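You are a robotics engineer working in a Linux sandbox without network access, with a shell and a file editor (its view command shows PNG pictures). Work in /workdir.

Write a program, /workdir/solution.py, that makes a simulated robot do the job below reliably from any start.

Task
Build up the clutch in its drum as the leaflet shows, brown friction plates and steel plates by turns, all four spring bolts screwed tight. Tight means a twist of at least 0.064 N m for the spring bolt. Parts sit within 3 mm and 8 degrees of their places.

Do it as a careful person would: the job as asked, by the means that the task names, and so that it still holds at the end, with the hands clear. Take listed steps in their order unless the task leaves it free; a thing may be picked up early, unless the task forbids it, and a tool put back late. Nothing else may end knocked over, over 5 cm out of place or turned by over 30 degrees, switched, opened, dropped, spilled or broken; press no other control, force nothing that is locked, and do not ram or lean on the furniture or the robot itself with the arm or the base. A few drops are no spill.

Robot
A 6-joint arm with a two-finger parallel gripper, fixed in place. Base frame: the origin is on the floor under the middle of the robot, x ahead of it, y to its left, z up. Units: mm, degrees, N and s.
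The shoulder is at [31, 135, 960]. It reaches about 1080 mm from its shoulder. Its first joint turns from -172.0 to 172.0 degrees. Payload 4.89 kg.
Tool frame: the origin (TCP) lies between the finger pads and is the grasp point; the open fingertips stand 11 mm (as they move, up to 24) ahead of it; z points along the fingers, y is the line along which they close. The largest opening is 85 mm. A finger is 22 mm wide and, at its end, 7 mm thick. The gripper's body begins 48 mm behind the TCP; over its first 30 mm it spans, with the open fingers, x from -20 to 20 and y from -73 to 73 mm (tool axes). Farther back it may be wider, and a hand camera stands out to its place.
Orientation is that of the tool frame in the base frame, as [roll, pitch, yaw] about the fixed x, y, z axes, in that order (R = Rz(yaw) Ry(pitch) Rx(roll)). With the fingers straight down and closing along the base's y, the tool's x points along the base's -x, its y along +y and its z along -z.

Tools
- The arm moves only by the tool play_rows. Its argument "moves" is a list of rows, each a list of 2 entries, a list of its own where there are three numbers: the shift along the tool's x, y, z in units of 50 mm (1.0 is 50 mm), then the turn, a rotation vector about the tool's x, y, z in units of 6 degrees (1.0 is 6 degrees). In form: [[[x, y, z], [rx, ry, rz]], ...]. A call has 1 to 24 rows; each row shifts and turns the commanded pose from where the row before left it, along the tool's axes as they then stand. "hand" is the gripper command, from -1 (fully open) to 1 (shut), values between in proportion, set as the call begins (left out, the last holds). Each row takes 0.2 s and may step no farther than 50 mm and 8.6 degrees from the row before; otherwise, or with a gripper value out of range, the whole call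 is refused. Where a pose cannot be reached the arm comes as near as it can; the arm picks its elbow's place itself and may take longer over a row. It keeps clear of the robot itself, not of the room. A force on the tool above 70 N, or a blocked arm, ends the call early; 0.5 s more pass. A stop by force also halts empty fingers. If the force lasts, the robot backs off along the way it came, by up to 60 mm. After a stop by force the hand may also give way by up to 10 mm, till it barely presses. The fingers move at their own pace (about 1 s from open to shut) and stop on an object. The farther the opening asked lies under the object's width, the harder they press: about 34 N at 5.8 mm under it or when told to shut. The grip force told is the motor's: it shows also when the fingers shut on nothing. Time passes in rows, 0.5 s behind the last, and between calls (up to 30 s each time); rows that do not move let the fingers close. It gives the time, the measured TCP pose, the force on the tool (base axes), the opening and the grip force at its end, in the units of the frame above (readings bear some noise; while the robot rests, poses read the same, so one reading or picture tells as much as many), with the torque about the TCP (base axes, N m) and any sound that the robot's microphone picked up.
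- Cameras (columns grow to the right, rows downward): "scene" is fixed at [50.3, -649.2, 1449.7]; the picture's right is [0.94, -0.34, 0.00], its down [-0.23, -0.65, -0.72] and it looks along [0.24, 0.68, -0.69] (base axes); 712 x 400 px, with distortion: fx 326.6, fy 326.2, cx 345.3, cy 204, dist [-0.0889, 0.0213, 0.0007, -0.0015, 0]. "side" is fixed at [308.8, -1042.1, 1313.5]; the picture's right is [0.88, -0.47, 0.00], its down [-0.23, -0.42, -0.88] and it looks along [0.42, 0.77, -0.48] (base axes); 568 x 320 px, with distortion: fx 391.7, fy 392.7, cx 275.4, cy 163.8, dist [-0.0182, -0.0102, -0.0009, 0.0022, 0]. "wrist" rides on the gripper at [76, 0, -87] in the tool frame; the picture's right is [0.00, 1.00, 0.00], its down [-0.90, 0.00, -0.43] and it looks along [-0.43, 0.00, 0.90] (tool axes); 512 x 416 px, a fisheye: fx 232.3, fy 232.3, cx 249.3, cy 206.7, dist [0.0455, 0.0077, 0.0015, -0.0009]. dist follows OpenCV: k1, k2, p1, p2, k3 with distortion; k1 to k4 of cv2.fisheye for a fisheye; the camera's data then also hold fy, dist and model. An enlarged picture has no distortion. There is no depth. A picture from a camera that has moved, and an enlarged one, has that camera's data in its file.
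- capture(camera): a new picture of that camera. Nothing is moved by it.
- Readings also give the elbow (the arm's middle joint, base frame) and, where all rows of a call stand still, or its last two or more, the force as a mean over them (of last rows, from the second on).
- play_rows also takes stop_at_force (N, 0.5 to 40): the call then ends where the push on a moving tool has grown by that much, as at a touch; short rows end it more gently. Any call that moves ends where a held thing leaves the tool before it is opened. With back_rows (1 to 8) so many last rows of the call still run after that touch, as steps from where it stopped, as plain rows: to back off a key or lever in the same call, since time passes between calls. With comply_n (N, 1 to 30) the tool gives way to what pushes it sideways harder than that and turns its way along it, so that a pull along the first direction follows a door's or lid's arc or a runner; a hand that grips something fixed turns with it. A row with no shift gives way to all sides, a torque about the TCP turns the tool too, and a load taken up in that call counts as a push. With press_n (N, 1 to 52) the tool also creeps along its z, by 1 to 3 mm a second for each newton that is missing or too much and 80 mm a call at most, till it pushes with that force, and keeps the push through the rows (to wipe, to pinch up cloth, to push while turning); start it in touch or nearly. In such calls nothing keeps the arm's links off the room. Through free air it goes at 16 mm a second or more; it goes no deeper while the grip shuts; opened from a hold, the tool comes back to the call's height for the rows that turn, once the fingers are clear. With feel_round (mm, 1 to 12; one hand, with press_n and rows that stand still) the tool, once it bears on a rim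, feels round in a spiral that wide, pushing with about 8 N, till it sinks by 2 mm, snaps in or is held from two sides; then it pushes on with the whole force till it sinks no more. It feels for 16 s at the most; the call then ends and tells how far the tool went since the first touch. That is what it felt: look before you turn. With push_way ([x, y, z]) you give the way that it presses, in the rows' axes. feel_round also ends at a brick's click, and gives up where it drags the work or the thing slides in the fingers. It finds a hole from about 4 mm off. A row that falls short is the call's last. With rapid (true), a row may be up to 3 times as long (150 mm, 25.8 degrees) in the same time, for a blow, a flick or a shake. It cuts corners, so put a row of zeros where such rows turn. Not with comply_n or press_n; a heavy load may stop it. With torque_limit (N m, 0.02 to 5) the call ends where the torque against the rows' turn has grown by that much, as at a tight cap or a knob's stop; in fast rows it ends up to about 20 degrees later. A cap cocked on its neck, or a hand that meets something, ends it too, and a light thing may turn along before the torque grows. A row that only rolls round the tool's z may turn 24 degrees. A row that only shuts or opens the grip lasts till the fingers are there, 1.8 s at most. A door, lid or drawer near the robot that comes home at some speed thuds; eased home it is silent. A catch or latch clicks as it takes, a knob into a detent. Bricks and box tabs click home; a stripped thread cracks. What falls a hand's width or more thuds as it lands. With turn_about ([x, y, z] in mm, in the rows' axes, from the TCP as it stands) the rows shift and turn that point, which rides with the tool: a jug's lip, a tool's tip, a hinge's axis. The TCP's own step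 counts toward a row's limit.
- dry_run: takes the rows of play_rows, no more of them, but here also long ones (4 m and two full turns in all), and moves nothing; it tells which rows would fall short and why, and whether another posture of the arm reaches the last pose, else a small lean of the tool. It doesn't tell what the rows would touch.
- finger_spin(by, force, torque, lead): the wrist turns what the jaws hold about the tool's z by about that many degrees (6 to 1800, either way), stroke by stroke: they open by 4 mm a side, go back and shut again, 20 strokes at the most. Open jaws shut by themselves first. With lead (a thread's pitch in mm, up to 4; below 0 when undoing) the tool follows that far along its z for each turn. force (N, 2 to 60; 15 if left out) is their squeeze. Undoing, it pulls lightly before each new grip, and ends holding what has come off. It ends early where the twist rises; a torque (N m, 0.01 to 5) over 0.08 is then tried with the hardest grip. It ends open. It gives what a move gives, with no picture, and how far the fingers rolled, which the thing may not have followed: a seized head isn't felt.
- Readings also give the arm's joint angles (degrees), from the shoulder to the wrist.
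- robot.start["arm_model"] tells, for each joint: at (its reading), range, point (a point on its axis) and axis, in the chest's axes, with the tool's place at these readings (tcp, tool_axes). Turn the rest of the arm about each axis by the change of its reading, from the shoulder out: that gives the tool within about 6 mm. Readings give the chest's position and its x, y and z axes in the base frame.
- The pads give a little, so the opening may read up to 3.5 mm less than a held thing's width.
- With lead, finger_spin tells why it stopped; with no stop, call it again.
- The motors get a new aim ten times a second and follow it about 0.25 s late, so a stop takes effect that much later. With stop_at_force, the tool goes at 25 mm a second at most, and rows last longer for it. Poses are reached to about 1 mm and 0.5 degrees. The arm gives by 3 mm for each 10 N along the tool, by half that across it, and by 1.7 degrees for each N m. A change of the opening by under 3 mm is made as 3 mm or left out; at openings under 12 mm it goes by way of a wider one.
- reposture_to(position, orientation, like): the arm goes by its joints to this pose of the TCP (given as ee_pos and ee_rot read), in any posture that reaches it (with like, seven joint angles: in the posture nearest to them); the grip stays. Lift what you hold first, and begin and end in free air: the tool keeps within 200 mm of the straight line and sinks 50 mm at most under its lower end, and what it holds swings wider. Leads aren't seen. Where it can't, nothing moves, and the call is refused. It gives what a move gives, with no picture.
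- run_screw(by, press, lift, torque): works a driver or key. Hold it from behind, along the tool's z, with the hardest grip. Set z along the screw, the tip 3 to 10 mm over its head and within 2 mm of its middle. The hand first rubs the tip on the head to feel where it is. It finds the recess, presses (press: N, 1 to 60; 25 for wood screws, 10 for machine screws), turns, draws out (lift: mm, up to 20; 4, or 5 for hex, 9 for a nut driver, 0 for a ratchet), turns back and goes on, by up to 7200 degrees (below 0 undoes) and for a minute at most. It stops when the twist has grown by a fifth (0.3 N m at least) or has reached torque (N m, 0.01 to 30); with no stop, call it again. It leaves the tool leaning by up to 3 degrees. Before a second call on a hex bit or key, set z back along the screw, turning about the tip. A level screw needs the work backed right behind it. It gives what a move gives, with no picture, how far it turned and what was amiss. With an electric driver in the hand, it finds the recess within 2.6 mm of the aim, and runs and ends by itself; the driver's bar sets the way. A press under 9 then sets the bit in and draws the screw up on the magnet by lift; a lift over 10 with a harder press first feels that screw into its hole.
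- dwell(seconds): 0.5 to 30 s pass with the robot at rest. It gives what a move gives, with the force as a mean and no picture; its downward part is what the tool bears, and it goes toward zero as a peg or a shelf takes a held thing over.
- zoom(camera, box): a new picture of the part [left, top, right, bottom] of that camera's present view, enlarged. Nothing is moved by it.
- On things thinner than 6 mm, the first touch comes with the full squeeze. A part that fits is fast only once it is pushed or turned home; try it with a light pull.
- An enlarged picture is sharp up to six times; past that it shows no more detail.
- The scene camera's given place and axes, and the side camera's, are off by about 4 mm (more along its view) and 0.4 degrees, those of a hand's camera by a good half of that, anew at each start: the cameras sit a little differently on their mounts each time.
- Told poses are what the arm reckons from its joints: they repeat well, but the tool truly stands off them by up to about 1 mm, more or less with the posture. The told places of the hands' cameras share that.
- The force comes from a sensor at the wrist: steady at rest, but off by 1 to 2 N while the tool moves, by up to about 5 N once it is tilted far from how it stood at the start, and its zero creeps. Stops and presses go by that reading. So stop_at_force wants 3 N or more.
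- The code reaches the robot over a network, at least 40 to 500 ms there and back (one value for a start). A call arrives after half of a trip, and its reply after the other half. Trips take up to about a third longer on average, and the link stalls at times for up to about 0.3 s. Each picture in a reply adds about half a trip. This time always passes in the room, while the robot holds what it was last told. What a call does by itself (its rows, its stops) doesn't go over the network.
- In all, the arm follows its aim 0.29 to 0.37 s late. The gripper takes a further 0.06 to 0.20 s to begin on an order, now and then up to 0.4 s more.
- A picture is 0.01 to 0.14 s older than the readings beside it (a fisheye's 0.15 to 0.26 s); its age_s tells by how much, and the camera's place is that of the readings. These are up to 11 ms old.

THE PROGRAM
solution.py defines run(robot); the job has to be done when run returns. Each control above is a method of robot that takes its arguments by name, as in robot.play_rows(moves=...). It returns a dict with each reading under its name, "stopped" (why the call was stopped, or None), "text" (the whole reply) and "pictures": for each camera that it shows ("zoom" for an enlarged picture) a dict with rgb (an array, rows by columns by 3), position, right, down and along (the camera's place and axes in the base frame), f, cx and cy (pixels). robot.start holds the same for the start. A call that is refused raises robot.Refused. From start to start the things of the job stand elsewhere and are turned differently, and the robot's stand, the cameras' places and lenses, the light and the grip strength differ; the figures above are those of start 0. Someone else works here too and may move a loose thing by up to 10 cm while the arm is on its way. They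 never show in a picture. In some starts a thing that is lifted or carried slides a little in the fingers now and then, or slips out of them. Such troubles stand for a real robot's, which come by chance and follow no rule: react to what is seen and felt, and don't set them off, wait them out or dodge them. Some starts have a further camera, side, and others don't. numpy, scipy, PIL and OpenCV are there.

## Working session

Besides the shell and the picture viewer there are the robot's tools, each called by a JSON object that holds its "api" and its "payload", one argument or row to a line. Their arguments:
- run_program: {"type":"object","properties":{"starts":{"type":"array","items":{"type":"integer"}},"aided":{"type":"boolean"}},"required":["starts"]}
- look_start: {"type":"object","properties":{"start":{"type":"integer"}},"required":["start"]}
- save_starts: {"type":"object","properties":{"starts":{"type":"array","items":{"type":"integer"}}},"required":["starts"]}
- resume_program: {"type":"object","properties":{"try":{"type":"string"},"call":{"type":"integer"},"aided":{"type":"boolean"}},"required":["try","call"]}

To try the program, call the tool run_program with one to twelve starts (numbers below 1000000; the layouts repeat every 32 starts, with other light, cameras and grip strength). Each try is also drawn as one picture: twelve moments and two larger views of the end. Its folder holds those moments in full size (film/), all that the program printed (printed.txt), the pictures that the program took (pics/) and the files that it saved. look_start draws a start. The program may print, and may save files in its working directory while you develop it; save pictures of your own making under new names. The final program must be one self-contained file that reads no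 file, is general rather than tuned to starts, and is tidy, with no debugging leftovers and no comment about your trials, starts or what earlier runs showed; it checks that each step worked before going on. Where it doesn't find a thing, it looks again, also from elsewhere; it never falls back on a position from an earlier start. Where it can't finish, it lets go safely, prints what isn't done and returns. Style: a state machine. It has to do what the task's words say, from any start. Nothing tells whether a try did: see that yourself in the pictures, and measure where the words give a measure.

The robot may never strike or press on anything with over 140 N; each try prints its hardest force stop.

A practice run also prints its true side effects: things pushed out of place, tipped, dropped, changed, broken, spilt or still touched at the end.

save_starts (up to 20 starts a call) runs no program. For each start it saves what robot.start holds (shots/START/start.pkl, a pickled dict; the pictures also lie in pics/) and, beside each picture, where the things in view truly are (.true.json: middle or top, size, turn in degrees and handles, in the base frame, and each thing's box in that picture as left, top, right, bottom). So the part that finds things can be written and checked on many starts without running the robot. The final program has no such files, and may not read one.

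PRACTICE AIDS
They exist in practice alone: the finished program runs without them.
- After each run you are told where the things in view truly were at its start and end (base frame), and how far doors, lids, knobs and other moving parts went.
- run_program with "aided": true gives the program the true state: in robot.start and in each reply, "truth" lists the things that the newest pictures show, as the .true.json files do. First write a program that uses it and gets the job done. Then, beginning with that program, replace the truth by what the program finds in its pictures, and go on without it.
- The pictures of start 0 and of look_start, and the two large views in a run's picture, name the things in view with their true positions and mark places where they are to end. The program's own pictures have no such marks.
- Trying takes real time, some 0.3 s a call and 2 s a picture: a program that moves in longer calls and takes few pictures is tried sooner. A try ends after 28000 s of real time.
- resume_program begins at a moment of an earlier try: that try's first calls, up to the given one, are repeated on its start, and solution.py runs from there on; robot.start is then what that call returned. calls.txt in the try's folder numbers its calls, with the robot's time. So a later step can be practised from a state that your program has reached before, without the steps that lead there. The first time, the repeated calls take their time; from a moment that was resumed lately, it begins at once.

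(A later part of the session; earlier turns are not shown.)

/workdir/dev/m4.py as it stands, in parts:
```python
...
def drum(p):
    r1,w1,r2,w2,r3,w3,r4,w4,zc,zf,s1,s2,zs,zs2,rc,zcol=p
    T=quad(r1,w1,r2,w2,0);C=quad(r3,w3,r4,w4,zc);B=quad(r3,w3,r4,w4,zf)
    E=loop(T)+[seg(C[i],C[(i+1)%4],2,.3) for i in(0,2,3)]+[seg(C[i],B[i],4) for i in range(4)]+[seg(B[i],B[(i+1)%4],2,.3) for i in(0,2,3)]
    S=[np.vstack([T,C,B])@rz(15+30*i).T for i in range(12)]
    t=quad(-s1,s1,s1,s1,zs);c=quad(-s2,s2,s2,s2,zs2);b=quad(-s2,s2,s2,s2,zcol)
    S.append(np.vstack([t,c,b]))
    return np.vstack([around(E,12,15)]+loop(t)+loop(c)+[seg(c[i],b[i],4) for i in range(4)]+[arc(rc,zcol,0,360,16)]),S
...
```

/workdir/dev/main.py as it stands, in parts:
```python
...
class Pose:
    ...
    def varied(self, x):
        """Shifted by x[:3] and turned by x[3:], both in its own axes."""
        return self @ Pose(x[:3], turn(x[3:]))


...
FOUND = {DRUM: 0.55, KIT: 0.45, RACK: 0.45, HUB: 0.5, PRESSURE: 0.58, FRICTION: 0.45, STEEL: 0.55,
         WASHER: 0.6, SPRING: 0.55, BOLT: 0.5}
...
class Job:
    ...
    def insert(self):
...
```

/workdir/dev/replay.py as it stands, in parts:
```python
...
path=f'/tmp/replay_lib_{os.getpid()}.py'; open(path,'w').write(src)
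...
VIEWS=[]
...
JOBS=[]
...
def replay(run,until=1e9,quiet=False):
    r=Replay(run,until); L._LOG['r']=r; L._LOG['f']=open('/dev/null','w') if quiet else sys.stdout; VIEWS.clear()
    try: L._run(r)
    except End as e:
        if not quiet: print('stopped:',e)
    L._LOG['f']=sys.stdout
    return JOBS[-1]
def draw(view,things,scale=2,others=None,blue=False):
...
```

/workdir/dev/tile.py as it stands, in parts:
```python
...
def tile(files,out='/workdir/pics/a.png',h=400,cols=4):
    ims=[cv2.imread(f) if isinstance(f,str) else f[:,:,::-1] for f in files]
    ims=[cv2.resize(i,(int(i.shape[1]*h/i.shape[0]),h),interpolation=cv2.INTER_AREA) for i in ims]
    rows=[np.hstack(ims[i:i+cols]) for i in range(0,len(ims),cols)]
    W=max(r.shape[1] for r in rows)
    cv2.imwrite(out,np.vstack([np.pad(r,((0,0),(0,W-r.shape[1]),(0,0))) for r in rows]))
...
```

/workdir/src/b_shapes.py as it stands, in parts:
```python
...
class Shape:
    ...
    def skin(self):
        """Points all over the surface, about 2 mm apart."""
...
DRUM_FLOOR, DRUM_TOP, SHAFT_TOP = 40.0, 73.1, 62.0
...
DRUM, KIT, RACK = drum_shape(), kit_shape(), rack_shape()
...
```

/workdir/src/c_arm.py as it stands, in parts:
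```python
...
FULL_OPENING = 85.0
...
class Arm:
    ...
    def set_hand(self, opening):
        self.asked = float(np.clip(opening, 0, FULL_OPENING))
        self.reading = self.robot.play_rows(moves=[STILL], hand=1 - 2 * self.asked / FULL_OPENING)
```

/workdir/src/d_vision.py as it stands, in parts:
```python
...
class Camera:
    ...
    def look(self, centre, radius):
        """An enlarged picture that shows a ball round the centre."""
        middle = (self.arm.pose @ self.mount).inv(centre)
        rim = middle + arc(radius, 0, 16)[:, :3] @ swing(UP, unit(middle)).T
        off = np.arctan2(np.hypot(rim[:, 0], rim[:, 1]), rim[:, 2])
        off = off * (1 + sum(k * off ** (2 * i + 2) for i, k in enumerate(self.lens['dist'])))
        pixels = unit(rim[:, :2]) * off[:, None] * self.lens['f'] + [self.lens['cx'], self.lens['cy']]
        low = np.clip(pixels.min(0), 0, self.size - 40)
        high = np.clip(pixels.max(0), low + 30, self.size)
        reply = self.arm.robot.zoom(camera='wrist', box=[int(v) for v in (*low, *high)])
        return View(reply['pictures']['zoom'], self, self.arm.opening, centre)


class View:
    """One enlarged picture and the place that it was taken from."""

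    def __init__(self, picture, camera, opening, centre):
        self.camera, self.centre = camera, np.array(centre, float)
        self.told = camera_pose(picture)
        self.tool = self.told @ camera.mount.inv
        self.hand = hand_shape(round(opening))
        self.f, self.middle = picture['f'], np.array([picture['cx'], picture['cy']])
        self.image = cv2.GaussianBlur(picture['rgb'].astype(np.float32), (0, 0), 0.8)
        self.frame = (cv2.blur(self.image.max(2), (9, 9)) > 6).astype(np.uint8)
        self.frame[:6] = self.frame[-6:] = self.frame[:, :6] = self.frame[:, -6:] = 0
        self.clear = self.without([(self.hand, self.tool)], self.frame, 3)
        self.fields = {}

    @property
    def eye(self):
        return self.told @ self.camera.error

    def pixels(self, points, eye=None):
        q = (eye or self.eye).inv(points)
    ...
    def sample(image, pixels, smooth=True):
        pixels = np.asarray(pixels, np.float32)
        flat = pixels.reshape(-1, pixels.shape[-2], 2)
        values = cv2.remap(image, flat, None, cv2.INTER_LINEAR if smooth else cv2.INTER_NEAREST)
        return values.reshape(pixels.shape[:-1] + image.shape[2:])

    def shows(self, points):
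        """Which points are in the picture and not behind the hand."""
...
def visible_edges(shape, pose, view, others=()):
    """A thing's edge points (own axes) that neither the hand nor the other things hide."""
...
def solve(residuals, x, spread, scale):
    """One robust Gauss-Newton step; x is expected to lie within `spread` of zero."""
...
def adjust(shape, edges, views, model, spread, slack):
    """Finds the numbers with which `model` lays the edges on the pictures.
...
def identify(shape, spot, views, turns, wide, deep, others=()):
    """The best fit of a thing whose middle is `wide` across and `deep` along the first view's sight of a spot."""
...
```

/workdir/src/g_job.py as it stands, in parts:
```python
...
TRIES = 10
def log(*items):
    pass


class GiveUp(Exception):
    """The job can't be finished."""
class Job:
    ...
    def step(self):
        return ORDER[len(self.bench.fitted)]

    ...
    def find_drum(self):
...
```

```bash
cd /workdir; cat src/g_job.py
```

```text
# ------------------------------------------------------------------ the job

TIGHT = 0.11
THREAD_PITCH = 1.0
TRIES = 10


def log(*items):
    pass


class GiveUp(Exception):
    """The job can't be finished."""


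class Job:
    """The state machine: each state is a method that returns the next one."""

    def __init__(self, robot):
        self.robot = robot
        self.arm = Arm(robot)
        self.camera = Camera(self.arm)
        self.bench = None
        self.part = None        # the thing that is being moved
        self.aside = False      # whether it is only being moved out of the way, or to a better place
        self.grip = None
        self.in_hand = None     # its pose in the tool's axes, while it is held
        self.seat = None        # the pose in which it is to be let go
        self.bare_top = []      # places where the hub has stood
        self.tries = 0

    # -- moving and looking

    def lowest(self, tool):
        """Height of the lowest point of the hand and its load."""
        things = [Thing(hand_shape(round(self.arm.opening)), tool), Thing(CAMERA_HOUSING, tool)]
        if self.in_hand:
            things.append(Thing(self.part.shape, tool @ self.in_hand))
        return min(thing.heights.min() for thing in things)

    def travel(self, goal):
        """Goes to a pose over everything that stands on the way; returns why it stopped early, if it did."""
        arm, ends = self.arm, (self.arm.aim, goal)
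        if self.bench:
            way = np.linspace(arm.aim.p, goal.p, 12)
            level_ = 12 + max([self.bench.top + 40] + [thing.heights.max() for p in way for thing in self.bench.near(p, 110)])
            ends = [arm.drawn_in(pose.raised(max(0.0, level_ - self.lowest(pose)))) for pose in ends]
        return arm.move(*ends, goal, settle=2)

    def pointing_at(self, p, distance, yaw=0.0):
        """The pose nearest to upright from which the tool points at a place; yaw counts from straight outward."""
        out = self.arm.outward(p)
        for lean in range(0, 46, 2):
            back = turn(-lean * heading(out + 90)) @ UP
            pose = Pose(p + distance * back, hand_down(out + yaw, back))
            if self.arm.reaches(pose, 8):
                break
        return self.arm.drawn_in(pose)

    def view_from(self, pose, centre, radius):
        if self.bench:
            highest = max([self.bench.top] + [thing.heights.max() for thing in self.bench.near(pose.p, 110)])
            pose = self.arm.drawn_in(pose.raised(max(0.0, highest + 10 - self.lowest(pose))))
        self.travel(pose)
        return self.camera.look(centre, radius)

    def yaw_of(self, tool):
        """A tool's yaw, counted from straight outward."""
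        return wrap(Pose(R=tool.R @ HAND_DOWN).yaw - self.arm.outward(tool.p))

    def scan(self, p, distance=160, radius=125, turned=0):
        """Looks round a place from two sides for all that is missing."""
        yaws = sorted((turned - 70, turned + 70), key=lambda yaw: abs(self.yaw_of(self.arm.aim) - yaw))
        views = [self.view_from(self.pointing_at(p, distance, yaw), p, radius) for yaw in yaws]
        for shape in (HUB, PRESSURE, FRICTION, STEEL, WASHER, SPRING, BOLT, KIT):
            if self.bench.missing(shape) > 0:
                self.bench.discover(shape, views, p, radius)

    # -- the clutch so far

    @property
    def step(self):
        return ORDER[len(self.bench.fitted)]

    def final_pose(self, shape):
        """Where the next part belongs."""
        bench = self.bench
        drum, stack = bench.drum.pose, [thing.shape for thing in bench.fitted]
        if shape in (WASHER, HUB):
            return drum.raised(DRUM_FLOOR + WASHER.height * (shape is HUB))
        hub = bench.fitted[1].pose
        plates = HUB_FLANGE + sum(plate.height for plate in stack if plate in (FRICTION, STEEL))
        if shape in (SPRING, BOLT):
            z = plates + PRESSURE.outline[0, 2] if shape is SPRING else POST_TOP - SHANK
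            return level(hub(POSTS[stack.count(shape)] + UP * z))
        return level(at_height(drum.p if shape is FRICTION else hub.p, hub.p[2] + plates), drum.yaw if shape is FRICTION else hub.yaw)

    def measure_hub(self, views, others):
        """The hub has play on its shaft, so its turn is measured anew whenever it shows."""
        hub = self.bench.fitted[1]
        pose, share = fit(HUB, hub.pose, views, [0.2, 0.2, 0.05, 0.05, 0.05, 3], 2.0, [thing for thing in others if thing is not hub])
        log('hub', pose, share)
        if share > 0.45:
            hub.pose = level(at_height(self.bench.drum.pose.p, hub.pose.p[2]), pose.yaw)

    def seats(self):
        """The poses, with their costs, in which the held part may be let go in the clutch."""
        shape, in_hand = self.part.shape, self.in_hand
        final = self.final_pose(shape)
        hub = self.bench.fitted[1].pose if len(self.bench.fitted) > 1 else None
        rises = [(0, 0.0)]
        if self.grip.inside:
            tips = (final @ in_hand.inv)(hand_shape(round(self.grip.release)).corners)[:, 2].min()
            rises = [(0, hub.p[2] + HUB_WALL_TOP + 0.6 - tips)]
        elif shape is SPRING:
            rises = [(0, 0.5), (3, 8.0), (6, 15.0)]
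        elif shape is BOLT:
            rises = [(0, SHANK - 4.5)]
        step = shape.period if shape in (HUB, FRICTION, STEEL, PRESSURE) else 10
        return [(cost, level(final.p + UP * rise, final.yaw + yaw)) for cost, rise in rises for yaw in range(0, 360, step)]

    def places_aside(self, part):
        """Free places for a part, as (cost, point on the surface)."""
        bench, small = self.bench, part.shape in SMALL
        places = [p + [x, y, 0] for p in self.bare_top for x, y in ((0, 0), (20, 0), (0, 20), (0, -20))[:4 if small else 1]]
        for rack in bench.known(RACK):
            spots = [(0, y, BOARD_TOP) for y in (-100, 0, 100)] if small else itertools.product((-80, 80), (-75, 75), (RAIL_TOP,))
            places += [rack.pose(spot) for spot in spots]
        reach = np.hypot(*part.shape.corners[:, :2].T).max() + (25 if small else 3)
        others = np.vstack([thing.pose(thing.shape.skin[::5]) for thing in bench.things if thing is not part and thing.shape is not RACK])
        return [(apart(p, part.middle) / 150 + max(0.0, apart(p, self.arm.shoulder) - 800) / 10, p) for p in places
                if np.hypot(*(others - p)[:, :2].T).min() > reach and apart(p, part.middle) > (10 if small else 60)]

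    def seats_aside(self, p):
        """Poses in which the held part lies steady at a place, the handier for the next grip the cheaper."""
        shape, across = self.part.shape, self.arm.outward(p) + 90
        closing = bearing(self.in_hand.R[1]) - 90
        seats = []
        for cost, tilt in {SPRING: ((0, 0), (0, 180), (12, 90)), BOLT: ((0, 58), (15, 114))}.get(shape, ((0, 0),)):
            for way, spin in itertools.product(range(0, 360, 30), (0, 180) if tilt % 180 else (0,)):
                R = about_z(across + way) @ turn([0, tilt, 0]) @ about_z(spin - closing)
                if shape is SPRING and abs(self.in_hand.R[1, 2]) > 0.7:
                    R = R @ about_z(closing - bearing(self.in_hand.R[2]))
                origin = at_height(p - R @ shape.middle, p[2] - (shape.corners @ R[2]).min())
                seats.append((cost + abs(wrap(way, 180)) / 8 * (tilt % 180 > 0), Pose(origin, R)))
        return seats

    # -- states

    def find_drum(self):
        self.arm.set_hand(FULL_OPENING)
        for distance, way in itertools.product((780, 600), (-12, -42, 18, -72, 48, 78)):
            centre = self.arm.shoulder + distance * heading(way) - UP * 210
            view = self.view_from(self.pointing_at(centre, 320), centre, 270)
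            found = [sighting for rise in range(-80, 81, 20)
                     for sighting in sightings(DRUM, [view], view.on_plane(centre, centre[2] + rise), 230, range(0, 90, 3), 1)]
            for _, base in sorted(found, key=lambda sighting: -sighting[0])[:2]:
                pose, share = identify(DRUM, base(DRUM.middle), [view], [base.R], 12, 40)
                log('drum', way, pose, share)
                if share > FOUND[DRUM]:
                    out = self.arm.outward(pose.p)
                    self.bench = Bench(Thing(DRUM, level(pose.p, out + wrap(pose.yaw - out, 90))))
                    return self.calibrate
        raise GiveUp('the drum was not found')

    def calibrate(self):
        """Measures the drum and the camera's seat on the hand, from four sides and by a touch."""
        arm, drum = self.arm, self.bench.drum
        centre = drum.pose(UP * DRUM_TOP)
        views = [self.view_from(self.pointing_at(centre, 90, yaw), drum.middle + UP * 15, 85) for yaw in (-110, -35, 40, 115)]
        for slack in (5.0, 1.5):
            start, error = drum.pose, self.camera.error

            def model(x):
                return start.varied([*x[:3], 0, 0, x[3]]), error.varied(x[4:])
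            edges = [visible_edges(DRUM, start, view) for view in views]
            x, share = adjust(DRUM, edges, views, model, [8, 8, 8, 2, 3, 3, 3, 0.4, 0.4, 0.4], slack)
            drum.pose, self.camera.error = model(x)
        log('calibrated', drum, self.camera.error, share)
        if share < FOUND[DRUM]:
            raise GiveUp('the drum could not be measured')
        metal = drum.pose(DRUM.skin[DRUM.skin[:, 2] > DRUM_FLOOR - 0.1][::10])
        colours = np.vstack([view.sample(view.image, view.pixels(metal))[view.shows(metal)] for view in views])
        colours = colours[(colours.max(1) < 240) & (colours.min(1) > 50)]
        self.camera.grey = np.median(colours / colours.mean(1, keepdims=True), 0)

        arm.set_hand(45)
        touch = Pose(drum.pose(UP * (DRUM_FLOOR + tip_lead(arm.opening))), hand_down(drum.pose.yaw))
        arm.move(self.pointing_at(touch.p, 70), touch.raised(14))
        if not arm.move(touch.raised(-14), step=2, stop_at_force=4):
            raise GiveUp("the drum's floor was not felt")
        rise = arm.pose.p[2] - touch.p[2]
        self.camera.error = self.camera.error.shifted(self.camera.mount.R.T @ UP * -rise)
        self.bench = Bench(Thing(DRUM, drum.pose.raised(rise)))
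        log('touch', rise, self.bench.drum, self.camera.error, self.camera.grey)
        arm.move(self.pointing_at(centre, 90))
        arm.set_hand(FULL_OPENING)
        return self.survey

    def survey(self):
        """Finds the large things from high up, then the small ones round the drum."""
        bench = self.bench
        frame = bench.drum.pose.raised(RAIL_TOP)
        stations = [frame([-70, y, 0]) for y in (440, 230, 0, -230, -440)]
        views = [self.view_from(self.pointing_at(p, 300), p, 215) for p in stations]
        for shape in (HUB, PRESSURE, FRICTION, STEEL, RACK):
            bench.discover(shape, views, frame([-70, 0, 0]), 520)
        for x, y in ((-165, -70), (-20, -130), (-150, -190), (-130, 70), (-20, 130)):
            if any(bench.missing(shape) for shape in SMALL + (KIT,)):
                self.scan(frame([x, y, 0]))
        log('survey', {shape.name: bench.missing(shape) for shape in FOUND if shape is not DRUM and bench.missing(shape)})
        return self.choose

    def choose(self):
        """Picks the part that is easiest to take for the next step, or else what has to be moved first."""
        bench = self.bench
        if len(bench.fitted) == len(ORDER):
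            return self.finish
        self.tries += 1
        if self.tries > TRIES:
            raise GiveUp(f'the {self.step.name} could not be fitted')
        parts = [thing for thing in bench.loose if thing.shape is self.step]
        if not parts:
            self.part = None
            return self.search
        free = [part for part in parts if not bench.lying_on(part)]
        blocking = [thing for part in parts for thing in bench.lying_on(part) if not bench.lying_on(thing)]
        neighbours = [thing for part in free for thing in bench.near(part.middle, 45, part) if thing in bench.loose]
        for things, aside, least in ((free, False, 0.8), (blocking, True, 0.8), (free, True, 0.8), (neighbours, True, 0.8),
                                     (parts, False, -1.5), (parts + blocking, True, -1.5)):
            plans = [(*self.plan(thing, aside, least), thing) for thing in things]
            cost, self.grip, self.part = min(plans, key=lambda plan: plan[0], default=(np.inf, None, None))
            if self.grip:
                self.aside = aside
                log('choose', self.part, aside, cost)
                return self.locate
        raise GiveUp(f'there is no room to grip the {self.step.name}')

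    def plan(self, part, aside, least):
        if part.shape is SPRING:
            turned = Thing(SPRING, part.pose @ Pose(UP * SPRING_LENGTH, turn([180, 0, 0])))
            plans = [(*plan_grip(self.arm, self.bench, part, not aside, least), part.pose)]
            pose, part.pose = part.pose, turned.pose
            plans.append((*plan_grip(self.arm, self.bench, part, not aside, least), part.pose))
            cost, grip, part.pose = min(plans, key=lambda plan: plan[0])
            return cost, grip
        return plan_grip(self.arm, self.bench, part, not aside, least)

    def locate(self):
        """Measures the chosen part from close by, the last time from where the hand sets out for it."""
        bench, part = self.bench, self.part
        shape, tool = part.shape, part.pose @ self.grip.tool
        self.arm.set_hand(max(self.grip.entry, 60))
        radius = shape.radius + 14
        views = []
        if shape in (SPRING, BOLT):
            yaw = self.yaw_of(tool)
            views.append(self.view_from(self.pointing_at(part.middle, 90, yaw - 100 * np.sign(yaw + 1e-6)), part.middle, radius))
        views.append(self.view_from(self.arm.drawn_in(tool.shifted(-70 * tool.axis)), part.middle, radius))
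        others = bench.in_front(part.middle, part)
        spread = [2, 2, 2, 6, 6, 8] if shape in (SPRING, BOLT) else [2, 2, 2, 2, 2, 3]
        pose, share = fit(shape, part.pose, views, spread, 3.0, others)
        log('locate', part, Thing(shape, pose), share)
        if share < FOUND[shape] + 0.15:
            pose, share = max((pose, share), identify(shape, part.middle, views, resting_turns(shape), 9, 8, others), key=lambda found: found[1])
            log('again', Thing(shape, pose), share)
        if share < FOUND[shape]:
            bench.loose.remove(part)
            return self.search
        part.pose = pose
        cost, self.grip = self.plan(part, self.aside, -1.5)
        if not self.grip or (bench.lying_on(part) and self.tries < TRIES / 2):
            return self.choose
        return self.grasp

    def search(self):
        """Looks for a part, first round where it was last seen, then all over the bench."""
        bench = self.bench
        shape = self.part.shape if self.part else self.step
        frame = bench.drum.pose.raised(RAIL_TOP)
        last = at_height(self.part.middle, frame.p[2]) if self.part else frame([-165, -70, 0])
        self.arm.set_hand(FULL_OPENING)
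        missing = bench.missing(shape)
        distance, radius, pitch = (160, 125, 130) if shape in SMALL else (230, 185, 200)
        stations = [frame([x, y, 0]) for x in np.arange(-250, 101, pitch * 0.85) for y in np.arange(-600, 601, pitch)]
        stations.sort(key=lambda p: apart(p, last))
        spare = any(thing.shape is self.step for thing in bench.loose)
        for turned in (0,) if spare else (0, 60):
            for p in [last] + stations[:6 if spare else None]:
                self.scan(p, distance, radius, turned)
                if bench.missing(shape) < missing:
                    return self.choose
        if spare:
            return self.choose
        raise GiveUp(f'no {shape.name} was found')

    def grasp(self):
        arm, part, grip = self.arm, self.part, self.grip
        tool = part.pose @ grip.tool
        log('grasp', tool, 'lean', between(-tool.axis, UP), 'entry', grip.entry, 'cost', grip.cost, 'flush', grip.flush)
        arm.set_hand(grip.entry)
        way_in = arm.drawn_in(tool.shifted(-70 * tool.axis))
        if np.linalg.norm(arm.aim.p - way_in.p) > 12 or np.linalg.norm(arm.aim.R - way_in.R) > 0.3:
            self.travel(way_in)
        arm.move(way_in, tool.shifted(-32 * tool.axis))
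        stopped = arm.move(tool.raised(-2.5 * grip.flush), step=4, settle=1, stop_at_force=5)
        short = (tool.p - arm.pose.p) @ tool.axis
        log('down', stopped, short, arm.pose.p - tool.p)
        if stopped and short > (3.5 if grip.flush else 2.0):
            arm.move(way_in)
            return self.choose
        if grip.flush:
            arm.move(arm.aim.raised(-1.2 if grip.inside else 0.3))
        arm.set_hand(grip.hold)
        log('gripped', arm.opening, arm.reading['grasp_force'])
        if not grip.inside and abs(arm.opening - grip.width) > 2.6:
            arm.set_hand(grip.entry)
            arm.move(way_in)
            return self.choose
        self.in_hand = arm.pose.inv @ part.pose
        self.in_hand.p[1] -= self.in_hand(part.shape.middle)[1] if part.shape is not BOLT else self.in_hand(UP * 16)[1]
        self.bench.loose.remove(part)
        if part.shape is HUB and part.pose.p[2] < self.bench.top + 3:
            self.bare_top.append(at_height(part.pose.p, self.bench.top))
        stopped = arm.move(arm.aim.raised(22), step=8)
        return self.dropped if stopped else self.put_aside if self.aside else self.carry

    def dropped(self):
        log('dropped', self.arm.reading['stopped'], self.arm.pose)
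        self.part.pose, self.in_hand = self.arm.pose @ self.in_hand, None
        self.arm.rest()
        self.arm.set_hand(self.grip.release)
        self.arm.move(self.arm.drawn_in(self.arm.aim.raised(40)))
        return self.search

    def measure_held(self, view, others=()):
        """Measures the part in the hand; tells whether it is there."""
        shape, small = self.part.shape, self.part.shape in (SPRING, BOLT)
        guess = view.tool @ self.in_hand
        pose, share = fit(shape, guess, [view], [0.7, 0.7, 0.7, 1, 1, 8] if small else [2, 2, 2, 3, 3, 3], 1.5 if small else 3.0, others)
        log('held', shape.name, guess.inv @ pose, share)
        if share < FOUND[shape]:
            return False
        self.in_hand = view.tool.inv @ pose
        return True

    def put_aside(self):
        arm, part = self.arm, self.part
        plans = []
        for cost, p in sorted(self.places_aside(part), key=lambda place: place[0])[:5]:
            extra, seat = plan_release(arm, Surroundings(arm, self.bench, p), self.grip, self.in_hand, self.seats_aside(p))
            plans.append((cost + extra, seat))
        cost, seat = min(plans, key=lambda plan: plan[0], default=(np.inf, None))
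        log('aside', cost, seat)
        seat = seat or part.pose
        tool = seat @ self.in_hand.inv
        if self.travel(arm.drawn_in(tool.raised(35))):
            return self.dropped
        arm.move(tool.raised(12))
        arm.move(tool.raised(-1.5), step=3, stop_at_force=4)
        part.pose = arm.pose @ self.in_hand
        self.let_go()
        self.bench.loose.append(part)
        return self.choose

    def let_go(self):
        arm = self.arm
        arm.set_hand(self.grip.release)
        self.in_hand = None
        arm.move(arm.drawn_in(arm.aim.shifted(-30 * arm.aim.axis)), step=10)

    def carry(self):
        """Brings the part over its place in the clutch."""
        bench = self.bench
        surroundings = Surroundings(self.arm, bench, bench.drum.middle)
        cost, self.seat = plan_release(self.arm, surroundings, self.grip, self.in_hand, self.seats())
        log('carry', cost, self.seat)
        if not self.seat:
            return self.put_aside
        highest = max(thing.heights.max() for thing in [bench.drum] + bench.fitted)
        over = Pose(at_height(self.seat.p, highest + (16 if self.part.shape in (SPRING, BOLT) else 10)), self.seat.R)
        return self.dropped if self.travel(over @ self.in_hand.inv) else self.align

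    def align(self):
        """Measures the held part and its place in one picture, so that the arm's own errors drop out."""
        arm, bench, shape = self.arm, self.bench, self.part.shape
        held = Thing(shape, arm.pose @ self.in_hand)
        on_post = shape in (SPRING, BOLT)
        view = self.camera.look(held.pose.p, 34) if on_post else self.camera.look(held.pose.p - UP * 15, 78)
        clutch = [bench.drum] + bench.fitted
        if not self.measure_held(view, clutch):
            return self.dropped
        held.pose = view.tool @ self.in_hand
        if on_post:
            guess = level(at_height(self.seat.p, bench.fitted[1].pose.p[2] + POST_TOP))
            pose, share = fit(POST, guess, [view], [1.5, 1.5, 0.1, 0.1, 0.1, 0.1], 2.0, [held])
        else:
            guess = bench.drum.pose
            pose, share = fit(DRUM, guess, [view], [1, 1, 0.3, 0.1, 0.1, 0.2], 1.5, bench.fitted + [held])
        shift = (pose.p - guess.p) * [1, 1, 0] * (share > 0.4)
        log('place', pose.p - guess.p, share)
        seat = min((seat for _, seat in self.seats()), key=lambda seat: np.linalg.norm(seat.R - self.seat.R) + abs(seat.p[2] - self.seat.p[2]) / 100)
        self.seat = seat.shifted(shift)
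        return self.insert

    def insert(self):
        arm, shape = self.arm, self.part.shape
        goal = self.seat @ self.in_hand.inv
        arm.move(Pose(at_height(goal.p, arm.aim.p[2] - 3), goal.R), settle=2)
        goal = goal.shifted((arm.aim.p - arm.pose.p) * [1, 1, 0])
        beyond = 1.0 if shape in (WASHER, HUB, PRESSURE) else 0.0
        stopped = arm.move(goal.raised(-beyond), step=3, settle=1, stop_at_force=8)
        short = arm.pose.p[2] - goal.p[2]
        log('insert', stopped, short, arm.pose.p - goal.p, arm.force)
        if short > 1.8:
            self.press_home(goal)
        self.part.pose = arm.pose @ self.in_hand
        self.let_go()
        return self.verify

    def press_home(self, goal):
        """Feels for the way in when the part has met a rim."""
        arm = self.arm
        way = (arm.aim.R.T @ -UP).tolist()
        arm.reading = self.robot.play_rows(moves=[STILL] * 2, press_n=8, feel_round=3, push_way=way)
        arm.rest()
        log('felt', arm.pose.p - goal.p, arm.force)
        if arm.pose.p[2] - goal.p[2] > 1.0:
            arm.move(Pose(at_height(arm.aim.p, goal.p[2]), arm.aim.R), step=2, stop_at_force=12)
        log('felt on', arm.pose.p - goal.p, arm.force)

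    def look_into_drum(self, centre, radius, yaws):
        return [self.view_from(self.pointing_at(centre, 75, yaw), centre, radius) for yaw in yaws]

    def verify(self):
        """Checks that the part lies where it belongs."""
        bench, part = self.bench, self.part
        shape = part.shape
        final = self.final_pose(shape)
        expected = Pose(final.p + UP * (SHANK - 4.5) * (shape is BOLT), self.seat.R)
        self.arm.set_hand(60)
        yaw = float(np.clip(self.yaw_of(self.arm.aim), -100, 100))
        top = at_height(bench.drum.pose.p, max(final.p[2], bench.top + DRUM_TOP))
        views = self.look_into_drum(top, 52 if shape in (SPRING, BOLT) else 72, [yaw, yaw - 100 * np.sign(yaw + 1e-6)])
        others = [bench.drum] + bench.fitted
        if shape is BOLT:
            pose, share = identify(BOLT, expected(BOLT.middle), views, resting_turns(BOLT)[:5], 3, 5, others)
        else:
            pose, share = fit(shape, expected, views, [1.5, 1.5, 2, 2, 2, 3], 2.0, others)
        off = pose(shape.middle) - expected(shape.middle)
        log('verify', shape.name, off, pose.tilt, wrap(pose.yaw - expected.yaw), share)
        slack = {SPRING: (2.6, 2.5, 8), BOLT: (3.0, 3.0, 12)}.get(shape, (2.8, 1.5, 2))
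        if share > FOUND[shape] - 0.1 and np.hypot(*off[:2]) < slack[0] and abs(off[2]) < slack[1] and pose.tilt < slack[2]:
            part.pose = pose if shape is BOLT else level(final.p, pose.yaw)
            if len(bench.fitted) > 1:
                self.measure_hub(views, others + [part])
            if shape is BOLT:
                return self.screw
            bench.fitted.append(part)
            self.tries = 0
            return self.choose
        raise GiveUp('not seated')

    def screw(self):
        arm, bench, bolt = self.arm, self.bench, self.part
        post = self.final_pose(BOLT)
        yaw = arm.outward(post.p) + wrap(bolt.pose.yaw + 30 - arm.outward(post.p), 60)
        tool = Pose(at_height(post.p, bolt.pose.p[2] + FLANGE_TOP + 1.8 + tip_lead(HEAD_WIDTH)), hand_down(yaw))
        arm.set_hand(HEAD_WIDTH + 9)
        self.travel(tool.raised(25))
        tool = tool.shifted((arm.aim.p - arm.pose.p) * [1, 1, 0])
        stopped = arm.move(tool, step=3, settle=1, stop_at_force=5)
        log('on head', stopped, arm.pose.p - tool.p)
        for _ in range(4):
            arm.reading = self.robot.finger_spin(by=1200, force=20, torque=TIGHT, lead=THREAD_PITCH)
            log('spin', arm.reading['stopped'], arm.reading['fingers rolled'], arm.pose.p - tool.p, arm.reading['text'][-200:])
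            if arm.reading['stopped']:
                break
        arm.rest()
        arm.move(arm.aim.raised(25), step=10)
        arm.set_hand(60)
        top = post(BOLT.middle)
        views = self.look_into_drum(top, 45, [-50, 50])
        pose, share = identify(BOLT, top, views, resting_turns(BOLT)[:5], 2, 8, [bench.drum] + bench.fitted)
        log('screwed', pose(BOLT.middle) - top, pose.tilt, share)
        bolt.pose = level(post.p, pose.yaw)
        self.measure_hub(views, [bench.drum, bolt] + bench.fitted)
        bench.fitted.append(bolt)
        self.tries = 0
        return self.choose

    def finish(self):
        self.travel(self.pointing_at(self.bench.drum.pose([-150, 0, 0]), 300))
        print('The clutch is built up and its four bolts are tight.')


def run(robot):
    job = Job(robot)
    state = job.find_drum
    while state:
        state = state()
```

```bash
cd /workdir; cat dev/build.sh dev/t_dev.py dev/replay.py dev/chk.py dev/tile.py; cat runs/012_start3/log.txt | cut -c1-220 | tail -20
```

```text
#!/bin/bash
# builds main.py (the program) and solution.py (the program plus an optional development trailer)
cd /workdir
cat src/[a-z]_*.py > dev/main.py
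cp dev/main.py solution.py
[ -n "$1" ] && cat dev/$1 >> solution.py
python3 -c "import ast;ast.parse(open('/workdir/solution.py').read())"


# ======== development trailer ========
import os, pickle, time, sys

def _fmt(x):
    if isinstance(x, Thing): return f'<{x.shape.name} {_fmt(x.middle)} y{x.pose.yaw:.1f} t{x.pose.tilt:.1f}>'
    if isinstance(x, Pose): return f'P{_fmt(x.p)}{_fmt(turn_vector(x.R))}'
    if isinstance(x, np.ndarray): return '[' + ' '.join(f'{v:.2f}' if abs(v) < 10 else f'{v:.1f}' for v in x.ravel()) + ']'
    if isinstance(x, (float, np.floating)): return f'{x:.2f}'
    if isinstance(x, (list, tuple)): return '(' + ', '.join(_fmt(v) for v in x) + ')'
    return str(x)

_LOG = {'f': None, 'r': None}

def log(*items):
    r = _LOG['r']
    print(f'#{r.n} t{r.t:.0f}' if r else '', *[_fmt(i) for i in items], file=_LOG['f'], flush=True)

class Recorder:
    def __init__(s, robot):
        s.robot, s.start, s.Refused, s.n, s.t = robot, robot.start, robot.Refused, 0, 0
        s.f = open('record.pkl', 'wb'); pickle.dump(s.pack(robot.start), s.f)
    @staticmethod
    def pack(r):
        r = dict(r)
        if r.get('pictures'):
            r['pictures'] = {k: {**v, 'rgb': cv2.imencode('.png', v['rgb'])[1]} for k, v in r['pictures'].items()}
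        return r
    def __getattr__(s, name):
        def call(**kw):
            s.n += 1
            try: r = getattr(s.robot, name)(**kw)
            except s.Refused as e:
                pickle.dump((name, kw, str(e)), s.f); s.f.flush(); raise
            s.t = r.get('time_s', s.t)
            pickle.dump((name, kw, s.pack(r)), s.f); s.f.flush()
            return r
        return call

_run = run

def run(robot):
    import traceback
    _LOG['f'] = open('log.txt', 'w'); _LOG['r'] = Recorder(robot)
    try: _run(_LOG['r'])
    except Exception:
        log(traceback.format_exc()); print(traceback.format_exc()[-600:])
    log('cpu', time.process_time())
"""replays a recorded try offline against the present sources; stops at the record's end or at a differing call"""
import sys,pickle,subprocess,glob,numpy as np,cv2,types,json
sys.path.insert(0,'/workdir/dev')
src=''.join(open(f).read() for f in sorted(glob.glob('/workdir/src/[a-z]_*.py')))+open('/workdir/dev/t_dev.py').read()
import os
path=f'/tmp/replay_lib_{os.getpid()}.py'; open(path,'w').write(src)
L=types.ModuleType('L'); L.__file__=path; sys.modules['L']=L; exec(compile(src,path,'exec'),L.__dict__)
from tile import tile
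class End(BaseException): pass
def unpack(r):
    if isinstance(r,dict) and r.get('pictures'):
        r=dict(r); r['pictures']={k:{**v,'rgb':cv2.imdecode(v['rgb'],1)} for k,v in r['pictures'].items()}
    return r
def records(run):
    f=open(f'/workdir/runs/{run}/record.pkl','rb'); out=[]
    while True:
        try: out.append(pickle.load(f))
        except (EOFError,pickle.UnpicklingError): return out
class Replay:
    class Refused(Exception): pass
    def __init__(s,run,until=1e9):
        s.rec=records(run); s.start=unpack(s.rec[0]); s.n=0; s.t=0; s.until=until
    def __getattr__(s,name):
        def call(**kw):
            if s.n+1>=len(s.rec) or s.n>=s.until: raise End('end of record')
            n,k,r=s.rec[s.n+1]
            if n!=name: raise End(f'call {s.n+1}: {name} instead of {n}')
            s.n+=1
            if isinstance(r,str): raise s.Refused(r)
            s.t=r.get('time_s',s.t)
            return unpack(r)
        return call
VIEWS=[]
_look=L.Camera.look
def look(self,*a):
    v=_look(self,*a); v.n=self.arm.robot.n; VIEWS.append(v); del VIEWS[:-40]; return v
L.Camera.look=look
JOBS=[]
_init=L.Job.__init__
def init(self,r): JOBS.append(self); _init(self,r)
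L.Job.__init__=init
def replay(run,until=1e9,quiet=False):
    r=Replay(run,until); L._LOG['r']=r; L._LOG['f']=open('/dev/null','w') if quiet else sys.stdout; VIEWS.clear()
    try: L._run(r)
    except End as e:
        if not quiet: print('stopped:',e)
    L._LOG['f']=sys.stdout
    return JOBS[-1]
def draw(view,things,scale=2,others=None,blue=False):
    im=view.image if not blue else np.dstack([view.blue]*3)*0.6+view.image*0.4
    im=cv2.resize(im.clip(0,255).astype(np.uint8),None,fx=scale,fy=scale,interpolation=cv2.INTER_CUBIC)
    for t in things:
        shape,pose=t
        e=L.visible_edges(shape,pose,view,[o for o in (things if others is None else others) if o is not t and tuple(o)[0] is not L.RACK])
        if not len(e): continue
        e=L.placed(e,pose)
        px,n,f=view.match(shape,e,3.0)
        p=view.pixels(e[:,:3]); ok=f&(abs(((px-p)*n).sum(1))<max(1,(0.5 if shape is L.SPRING else 0.25)/view.grain(pose.p)))
        for q,k in zip(p,ok):
            cv2.circle(im,tuple(((q+0.5)*scale*16-8).astype(int).tolist()),int(12*scale),(0,255,0) if k else (255,0,0),-1,cv2.LINE_AA,4)
    return im
def truth_of(n):
    T={}
    for f in glob.glob(f'/workdir/shots/{n%32}/pics/*.true.json'):
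        for x in json.load(open(f))['things']: T[(x['name'],tuple(x['centre']))]=x
    return list(T.values())
def crop(v,things,p,r,size=300,others=(),blue=False,scale=3):
    im=draw(v,things,scale,others,blue); p=np.array(p,float)
    c=(v.pixels(p)+0.5)*scale-0.5; s=r/v.grain(p)*scale; h=size/2
    return cv2.warpAffine(im,np.array([[h/s,0,h-c[0]*h/s],[0,h/s,h-c[1]*h/s]]),(size,size),flags=cv2.INTER_AREA)
if __name__=='__main__':
    replay(sys.argv[1],int(sys.argv[2]) if len(sys.argv)>2 else 1e9)
"""survey check against the truth"""
import sys; sys.path.insert(0,'/workdir/dev')
from replay import *
import time
for run in sys.argv[1:]:
    n=int(run.split('start')[1]); t0=time.time(); calls=[]
    _log=L.log
    L.log=lambda *a: calls.append(a) if a[0]=='identify' else None
    j=replay(run,quiet=True); b=j.bench; L.log=_log
    T=truth_of(n); out=[]
    for th in b.loose:
        key=th.shape.name.split()[0]
        c=[t for t in T if key in t['name'] and not(key=='spring' and 'bolt' in t['name'])]
        t=min(c,key=lambda t:np.linalg.norm(th.middle-t['centre'])); d=th.middle-t['centre']
        sh=[a[3] for a in calls if a[2] is th]; sh=sh[0] if sh else 0
        tl=th.pose.tilt if key!='spring' else min(th.pose.tilt,180-th.pose.tilt)
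        if np.linalg.norm(d)>12: out.append(f'{key}?{th.middle.round().astype(int).tolist()}t{tl:.0f}s{sh:.2f}'.replace(' ',''))
        elif np.linalg.norm(d)>2.2 or abs(tl-t['tilt'])>6 or sh<L.FOUND[th.shape]+0.12: out.append(f"{key}{d.round(1).tolist()}t{tl:.0f}/{t['tilt']}s{sh:.2f}".replace(' ',''))
    rej={}
    for a in calls:
        if a[2] not in b.loose+b.fixed: rej[a[2].shape.name[:4]]=round(max(rej.get(a[2].shape.name[:4],0),a[3]),2)
    miss={s.name:b.missing(s) for s in set(L.ORDER)|{L.KIT,L.RACK} if b.missing(s)}
    kit=[(round(L.wrap(k.pose.yaw-b.drum.pose.yaw)),round([a[3] for a in calls if a[2] is k][0],2)) for k in b.known(L.KIT)+b.known(L.RACK)]
    print(run,f'{time.time()-t0:.0f}s n{len(calls)} miss',miss,'boards',kit,'rej',rej,'\n    ',' '.join(out))
import sys,cv2,numpy as np
def tile(files,out='/workdir/pics/a.png',h=400,cols=4):
    ims=[cv2.imread(f) if isinstance(f,str) else f[:,:,::-1] for f in files]
    ims=[cv2.resize(i,(int(i.shape[1]*h/i.shape[0]),h),interpolation=cv2.INTER_AREA) for i in ims]
    rows=[np.hstack(ims[i:i+cols]) for i in range(0,len(ims),cols)]
    W=max(r.shape[1] for r in rows)
    cv2.imwrite(out,np.vstack([np.pad(r,((0,0),(0,W-r.shape[1]),(0,0))) for r in rows]))
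if __name__=='__main__':
    tile(sys.argv[3:],h=int(sys.argv[1]),cols=int(sys.argv[2]))
#3 t5 drum -12 P[875.1 -65.4 736.7][-0.00 -0.10 -0.32] 0.78
#11 t23 calibrated <drum [872.3 -65.7 777.8] y-0.3 t0.0> P[-0.18 -1.52 -0.73][0.03 -0.05 -0.01] 0.36
#11 t23 Traceback (most recent call last):
  File "solution.py", line 1622, in run
    try: _run(_LOG['r'])
         ~~~~^^^^^^^^^^^
  File "solution.py", line 1576, in run
    state = state()
  File "solution.py", line 1256, in calibrate
    raise GiveUp('the drum could not be measured')
<run_path>.GiveUp: the drum could not be measured

#11 t23 cpu 1.88
```

```bash
cd /workdir; grep -h "drum \|calibrated\|touch\|survey" runs/012_*/log.txt | cut -c1-200; cat > /tmp/v3.py <<'E'
import sys; sys.path.insert(0,'/workdir/dev')
from replay import *
try: j=replay('012_start3',quiet=True)
except Exception as e: print(e); j=JOBS[-1]
tile([draw(v,[j.bench.drum],1) for v in VIEWS],h=400,cols=3)
E
python3 /tmp/v3.py
```

```text
#3 t6 drum -12 P[819.3 -215.1 737.4][-0.35 0.21 -0.00] 0.72
#11 t24 calibrated <drum [819.9 -215.2 782.2] y-0.0 t0.0> P[-0.32 -0.13 -2.48][-0.29 -0.02 0.02] 0.87
#14 t34 touch -1.13 <drum [819.9 -215.2 781.1] y-0.0 t0.0> P[-0.32 -0.62 -1.46][-0.29 -0.02 0.02] [1.04 1.00 0.96]
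#34 t82 survey {'steel plate': 1}
#3 t6 drum -12 P[821.0 -214.6 740.8][-0.10 0.06 -0.02] 0.80
#11 t23 calibrated <drum [820.6 -214.8 783.5] y0.2 t0.0> P[-2.30 -0.40 -1.31][-0.12 0.28 -0.06] 0.88
#14 t33 touch -2.68 <drum [820.6 -214.8 780.8] y0.2 t0.0> P[-2.30 -1.55 1.11][-0.12 0.28 -0.06] [1.11 0.98 0.91]
#42 t94 survey {}
#3 t5 drum -12 P[822.2 -265.5 739.5][-0.20 -0.02 0.10] 0.78
#11 t22 calibrated <drum [820.2 -263.8 775.3] y-0.1 t0.0> P[0.41 -2.79 4.43][0.21 0.00 0.29] 0.87
#14 t31 touch 5.14 <drum [820.2 -263.8 780.5] y-0.1 t0.0> P[0.41 -0.58 -0.21][0.21 0.00 0.29] [1.05 0.99 0.95]
#34 t74 survey {}
#3 t6 drum -12 P[820.7 -212.7 739.7][0.24 0.05 -0.02] 0.85
#11 t26 calibrated <drum [821.2 -215.4 782.1] y-0.1 t0.0> P[-0.98 -0.05 -0.21][-0.16 -0.26 -0.07] 0.88
#14 t37 touch -1.48 <drum [821.2 -215.4 780.6] y-0.1 t0.0> P[-0.98 -0.69 1.12][-0.16 -0.26 -0.07] [1.03 1.01 0.96]
#34 t87 survey {}
#3 t5 drum -12 P[820.8 -65.9 740.4][-0.11 0.04 -0.07] 0.81
#11 t24 calibrated <drum [821.5 -64.9 780.5] y-0.1 t0.0> P[0.44 -0.32 1.90][0.00 0.10 0.08] 0.84
#14 t33 touch 0.04 <drum [821.5 -64.9 780.6] y-0.1 t0.0> P[0.44 -0.31 1.86][0.00 0.10 0.08] [1.01 1.01 0.98]
#38 t89 survey {}
#3 t5 drum -12 P[875.1 -65.4 736.7][-0.00 -0.10 -0.32] 0.78
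#11 t23 calibrated <drum [872.3 -65.7 777.8] y-0.3 t0.0> P[-0.18 -1.52 -0.73][0.03 -0.05 -0.01] 0.36
    raise GiveUp('the drum could not be measured')
<run_path>.GiveUp: the drum could not be measured
the drum could not be measured
```

View /workdir/pics/a.png

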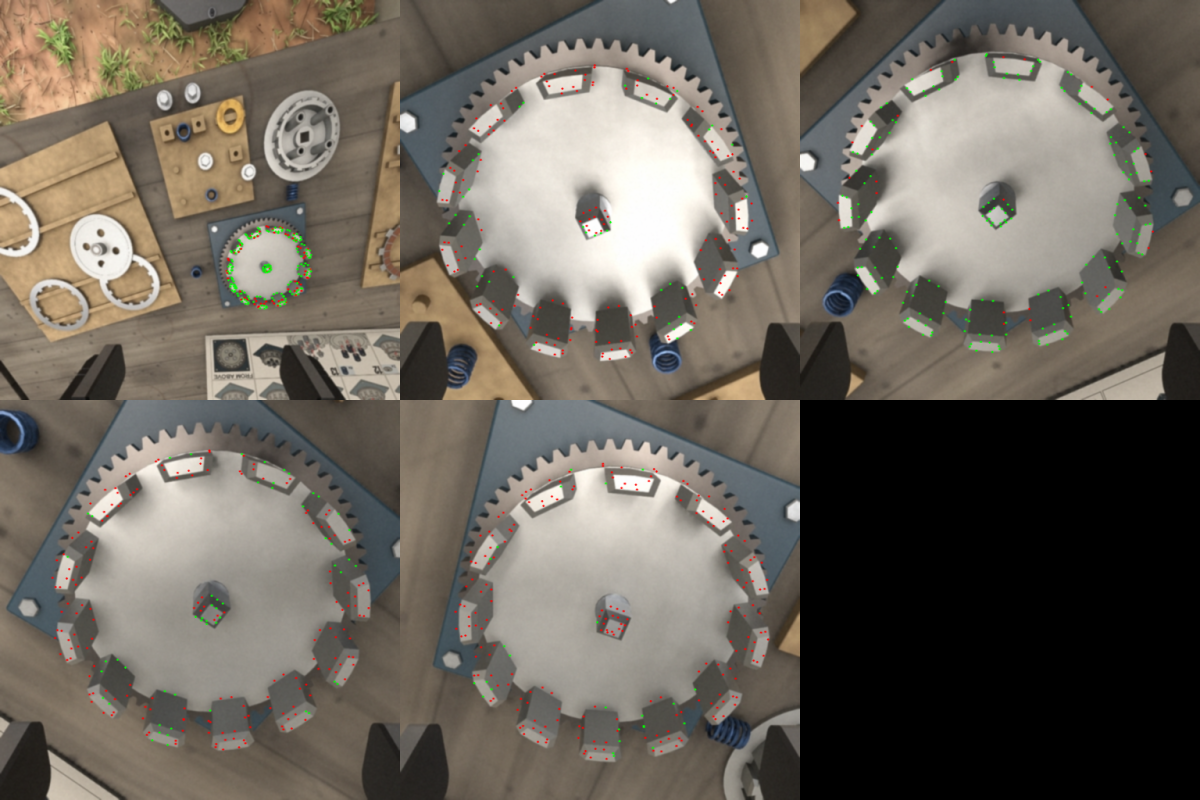

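```bash
cd /workdir; python3 - <<'E'
import re
p='src/g_job.py'; s=open(p).read()
old=s[s.index("        for slack in (5.0, 1.5):\n            start, error"):s.index("        log('calibrated'")]
new='''        drum.pose, share = self.camera.calibrate(drum.pose, views)
'''
s=s.replace(old,new)
s=s.replace('''        if share < FOUND[DRUM]:
            raise GiveUp('the drum could not be measured')
        metal = drum.pose(DRUM.skin[DRUM.skin[:, 2] > DRUM_FLOOR - 0.1][::10])
        colours = np.vstack([view.sample(view.image, view.pixels(metal))[view.shows(metal)] for view in views])
        colours = colours[(colours.max(1) < 240) & (colours.min(1) > 50)]
        self.camera.grey = np.median(colours / colours.mean(1, keepdims=True), 0)
''','''        if share < FOUND[DRUM]:
            return self.find_drum
''')
s=s.replace('''    def find_drum(self):
        self.arm.set_hand(FULL_OPENING)
''','''    def find_drum(self):
        self.count_try('the drum could not be measured')
        self.arm.set_hand(FULL_OPENING)
''')
s=s.replace('''        self.tries += 1
        if self.tries > TRIES:
            raise GiveUp(f'the {self.step.name} could not be fitted')
''','''        self.count_try(f'the {self.step.name} could not be fitted')
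''')
s=s.replace('''    # -- moving and looking
''','''    def count_try(self, failure):
        self.tries += 1
        if self.tries > TRIES:
            raise GiveUp(failure)

    # -- moving and looking
''')
open(p,'w').write(s)
p='src/d_vision.py'; s=open(p).read()
s=s.replace('''        return View(reply['pictures']['zoom'], self, self.arm.opening, centre)
''','''        return View(reply['pictures']['zoom'], self, self.arm.opening, centre)

    def calibrate(self, drum, views):
        """Learns its error and colour cast from views of the empty drum; returns the drum's pose and how well it fits."""
        spread, points = [8, 8, 8, 2, 3, 3, 3, 0.4, 0.4, 0.4], DRUM.edges[::20, :3]
        singly = [identify(DRUM, drum(DRUM.middle), [view], [drum.R], 6, 10)[0] for view in views]
        pixels = np.array([view.pixels(pose(points)) for view, pose in zip(views, singly)])

        def model(x):
            return drum.varied([*x[:3], 0, 0, x[3]]), self.error.varied(x[4:])

        def residuals(x):
            pose, error = model(x)
            return ([view.pixels(pose(points), view.told @ error) for view in views] - pixels).ravel()
        drum, self.error = model(solve(residuals, np.zeros(len(spread)), spread, 8))
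        x, share = adjust(DRUM, [visible_edges(DRUM, drum, view) for view in views], views, model, spread, 1.0)
        drum, self.error = model(x)
        metal = drum(DRUM.skin[DRUM.skin[:, 2] > DRUM_FLOOR - 0.1][::10])
        colours = np.vstack([view.sample(view.image, view.pixels(metal))[view.shows(metal)] for view in views])
        colours = colours[(colours.max(1) < 240) & (colours.min(1) > 50)]
        self.grey = np.median(colours / colours.mean(1, keepdims=True), 0)
        return drum, share
''')
open(p,'w').write(s)
E
for r in 3 0 1 2 12 15; do python3 dev/replay.py 012_start$r 14 | grep "calib\|touch" | cut -c1-200; done; python3 dev/chk.py 012_start0 012_start1 012_start2 012_start12 012_start15
```

```text
#11 t23 calibrated <drum [871.3 -65.0 779.1] y-0.4 t0.0> P[-0.38 -2.11 -2.49][0.01 -0.01 0.05] 0.87
#11 t24 calibrated <drum [819.9 -215.2 781.4] y-0.0 t0.0> P[-0.32 -0.46 -1.75][-0.29 -0.02 0.01] 0.87
#14 t34 touch -0.32 <drum [819.9 -215.2 781.1] y-0.0 t0.0> P[-0.32 -0.60 -1.46][-0.29 -0.02 0.01] [1.04 1.00 0.96]
#11 t23 calibrated <drum [820.6 -214.8 783.0] y0.1 t0.0> P[-2.19 -0.59 -0.92][-0.12 0.25 0.02] 0.88
#14 t33 touch -2.25 <drum [820.6 -214.8 780.8] y0.1 t0.0> P[-2.20 -1.55 1.11][-0.12 0.25 0.02] [1.11 0.98 0.91]
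#11 t24 calibrated <drum [821.5 -64.9 781.1] y-0.1 t0.0> P[0.43 -0.08 1.42][0.01 0.10 0.07] 0.84
#14 t33 touch -0.49 <drum [821.5 -64.9 780.6] y-0.1 t0.0> P[0.43 -0.29 1.86][0.01 0.10 0.07] [1.01 1.01 0.98]
#11 t22 calibrated <drum [820.2 -263.8 776.8] y-0.0 t0.0> P[0.33 -2.14 3.16][0.22 0.03 0.21] 0.86
#14 t31 touch 3.73 <drum [820.2 -263.8 780.5] y-0.0 t0.0> P[0.33 -0.53 -0.21][0.22 0.03 0.21] [1.05 0.99 0.95]
#11 t26 calibrated <drum [821.2 -215.4 781.9] y-0.1 t0.0> P[-1.00 -0.10 -0.09][-0.16 -0.26 -0.07] 0.88
#14 t37 touch -1.35 <drum [821.2 -215.4 780.6] y-0.1 t0.0> P[-0.99 -0.68 1.12][-0.16 -0.26 -0.07] [1.03 1.01 0.96]
012_start0 15s n77 miss {'steel plate': 1} boards [(0, 0.62), (172, 0.85), (178, 0.8)] rej {'pres': 0.46, 'stee': 0.56, 'bolt': 0.33, 'kit ': 0.22} 
     pressure[-1.8,-0.1,1.8]t1/0s0.73 steel[-2.4,0.0,1.5]t1/0s0.82 bolt?[583,-316,751]t113s0.71 bolt?[610,-281,766]t3s0.69
012_start1 10s n29 miss {} boards [(0, 0.64), (11, 0.83), (17, 0.8)] rej {'hub': 0.3, 'kit ': 0.19} 
     spring[0.5,-0.4,-2.1]t5/0s0.76 spring[0.2,0.6,2.4]t57/57s0.57 bolt?[611,-326,764]t3s0.84 bolt?[610,-281,764]t3s0.83
012_start2 9s n23 miss {} boards [(5, 0.7), (2, 0.94), (5, 0.89)] rej {'hub': 0.34, 'pres': 0.45} 
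     spring[2.2,0.2,-1.2]t4/0s0.80 spring[2.3,-1.1,-1.0]t6/0s0.67 bolt?[604,-165,765]t3s0.86 spring[0.6,-0.4,-0.4]t89/90s0.62 bolt?[597,-245,752]t3s0.89
012_start12 10s n27 miss {} boards [(0, 0.67), (176, 0.9), (5, 0.86)] rej {'hub': 0.33, 'pres': 0.52, 'spri': 0.6, 'bolt': 0.35} 
     bolt?[610,-330,765]t3s0.83 bolt?[613,-449,753]t3s0.81 spring[0.7,1.0,-1.7]t88/90s0.60
012_start15 9s n30 miss {} boards [(8, 0.62), (-1, 0.95), (12, 0.93)] rej {'pres': 0.46, 'spri': 0.46, 'kit ': 0.32} 
     spring[1.1,-0.4,-1.7]t4/0s0.65 bolt?[597,-304,764]t3s0.88 bolt?[636,-401,760]t2s0.87 spring[0.1,-0.2,-0.9]t52/66s0.67
```

```bash
cd /workdir; dev/build.sh t_dev.py
```

```text
(no output)
```

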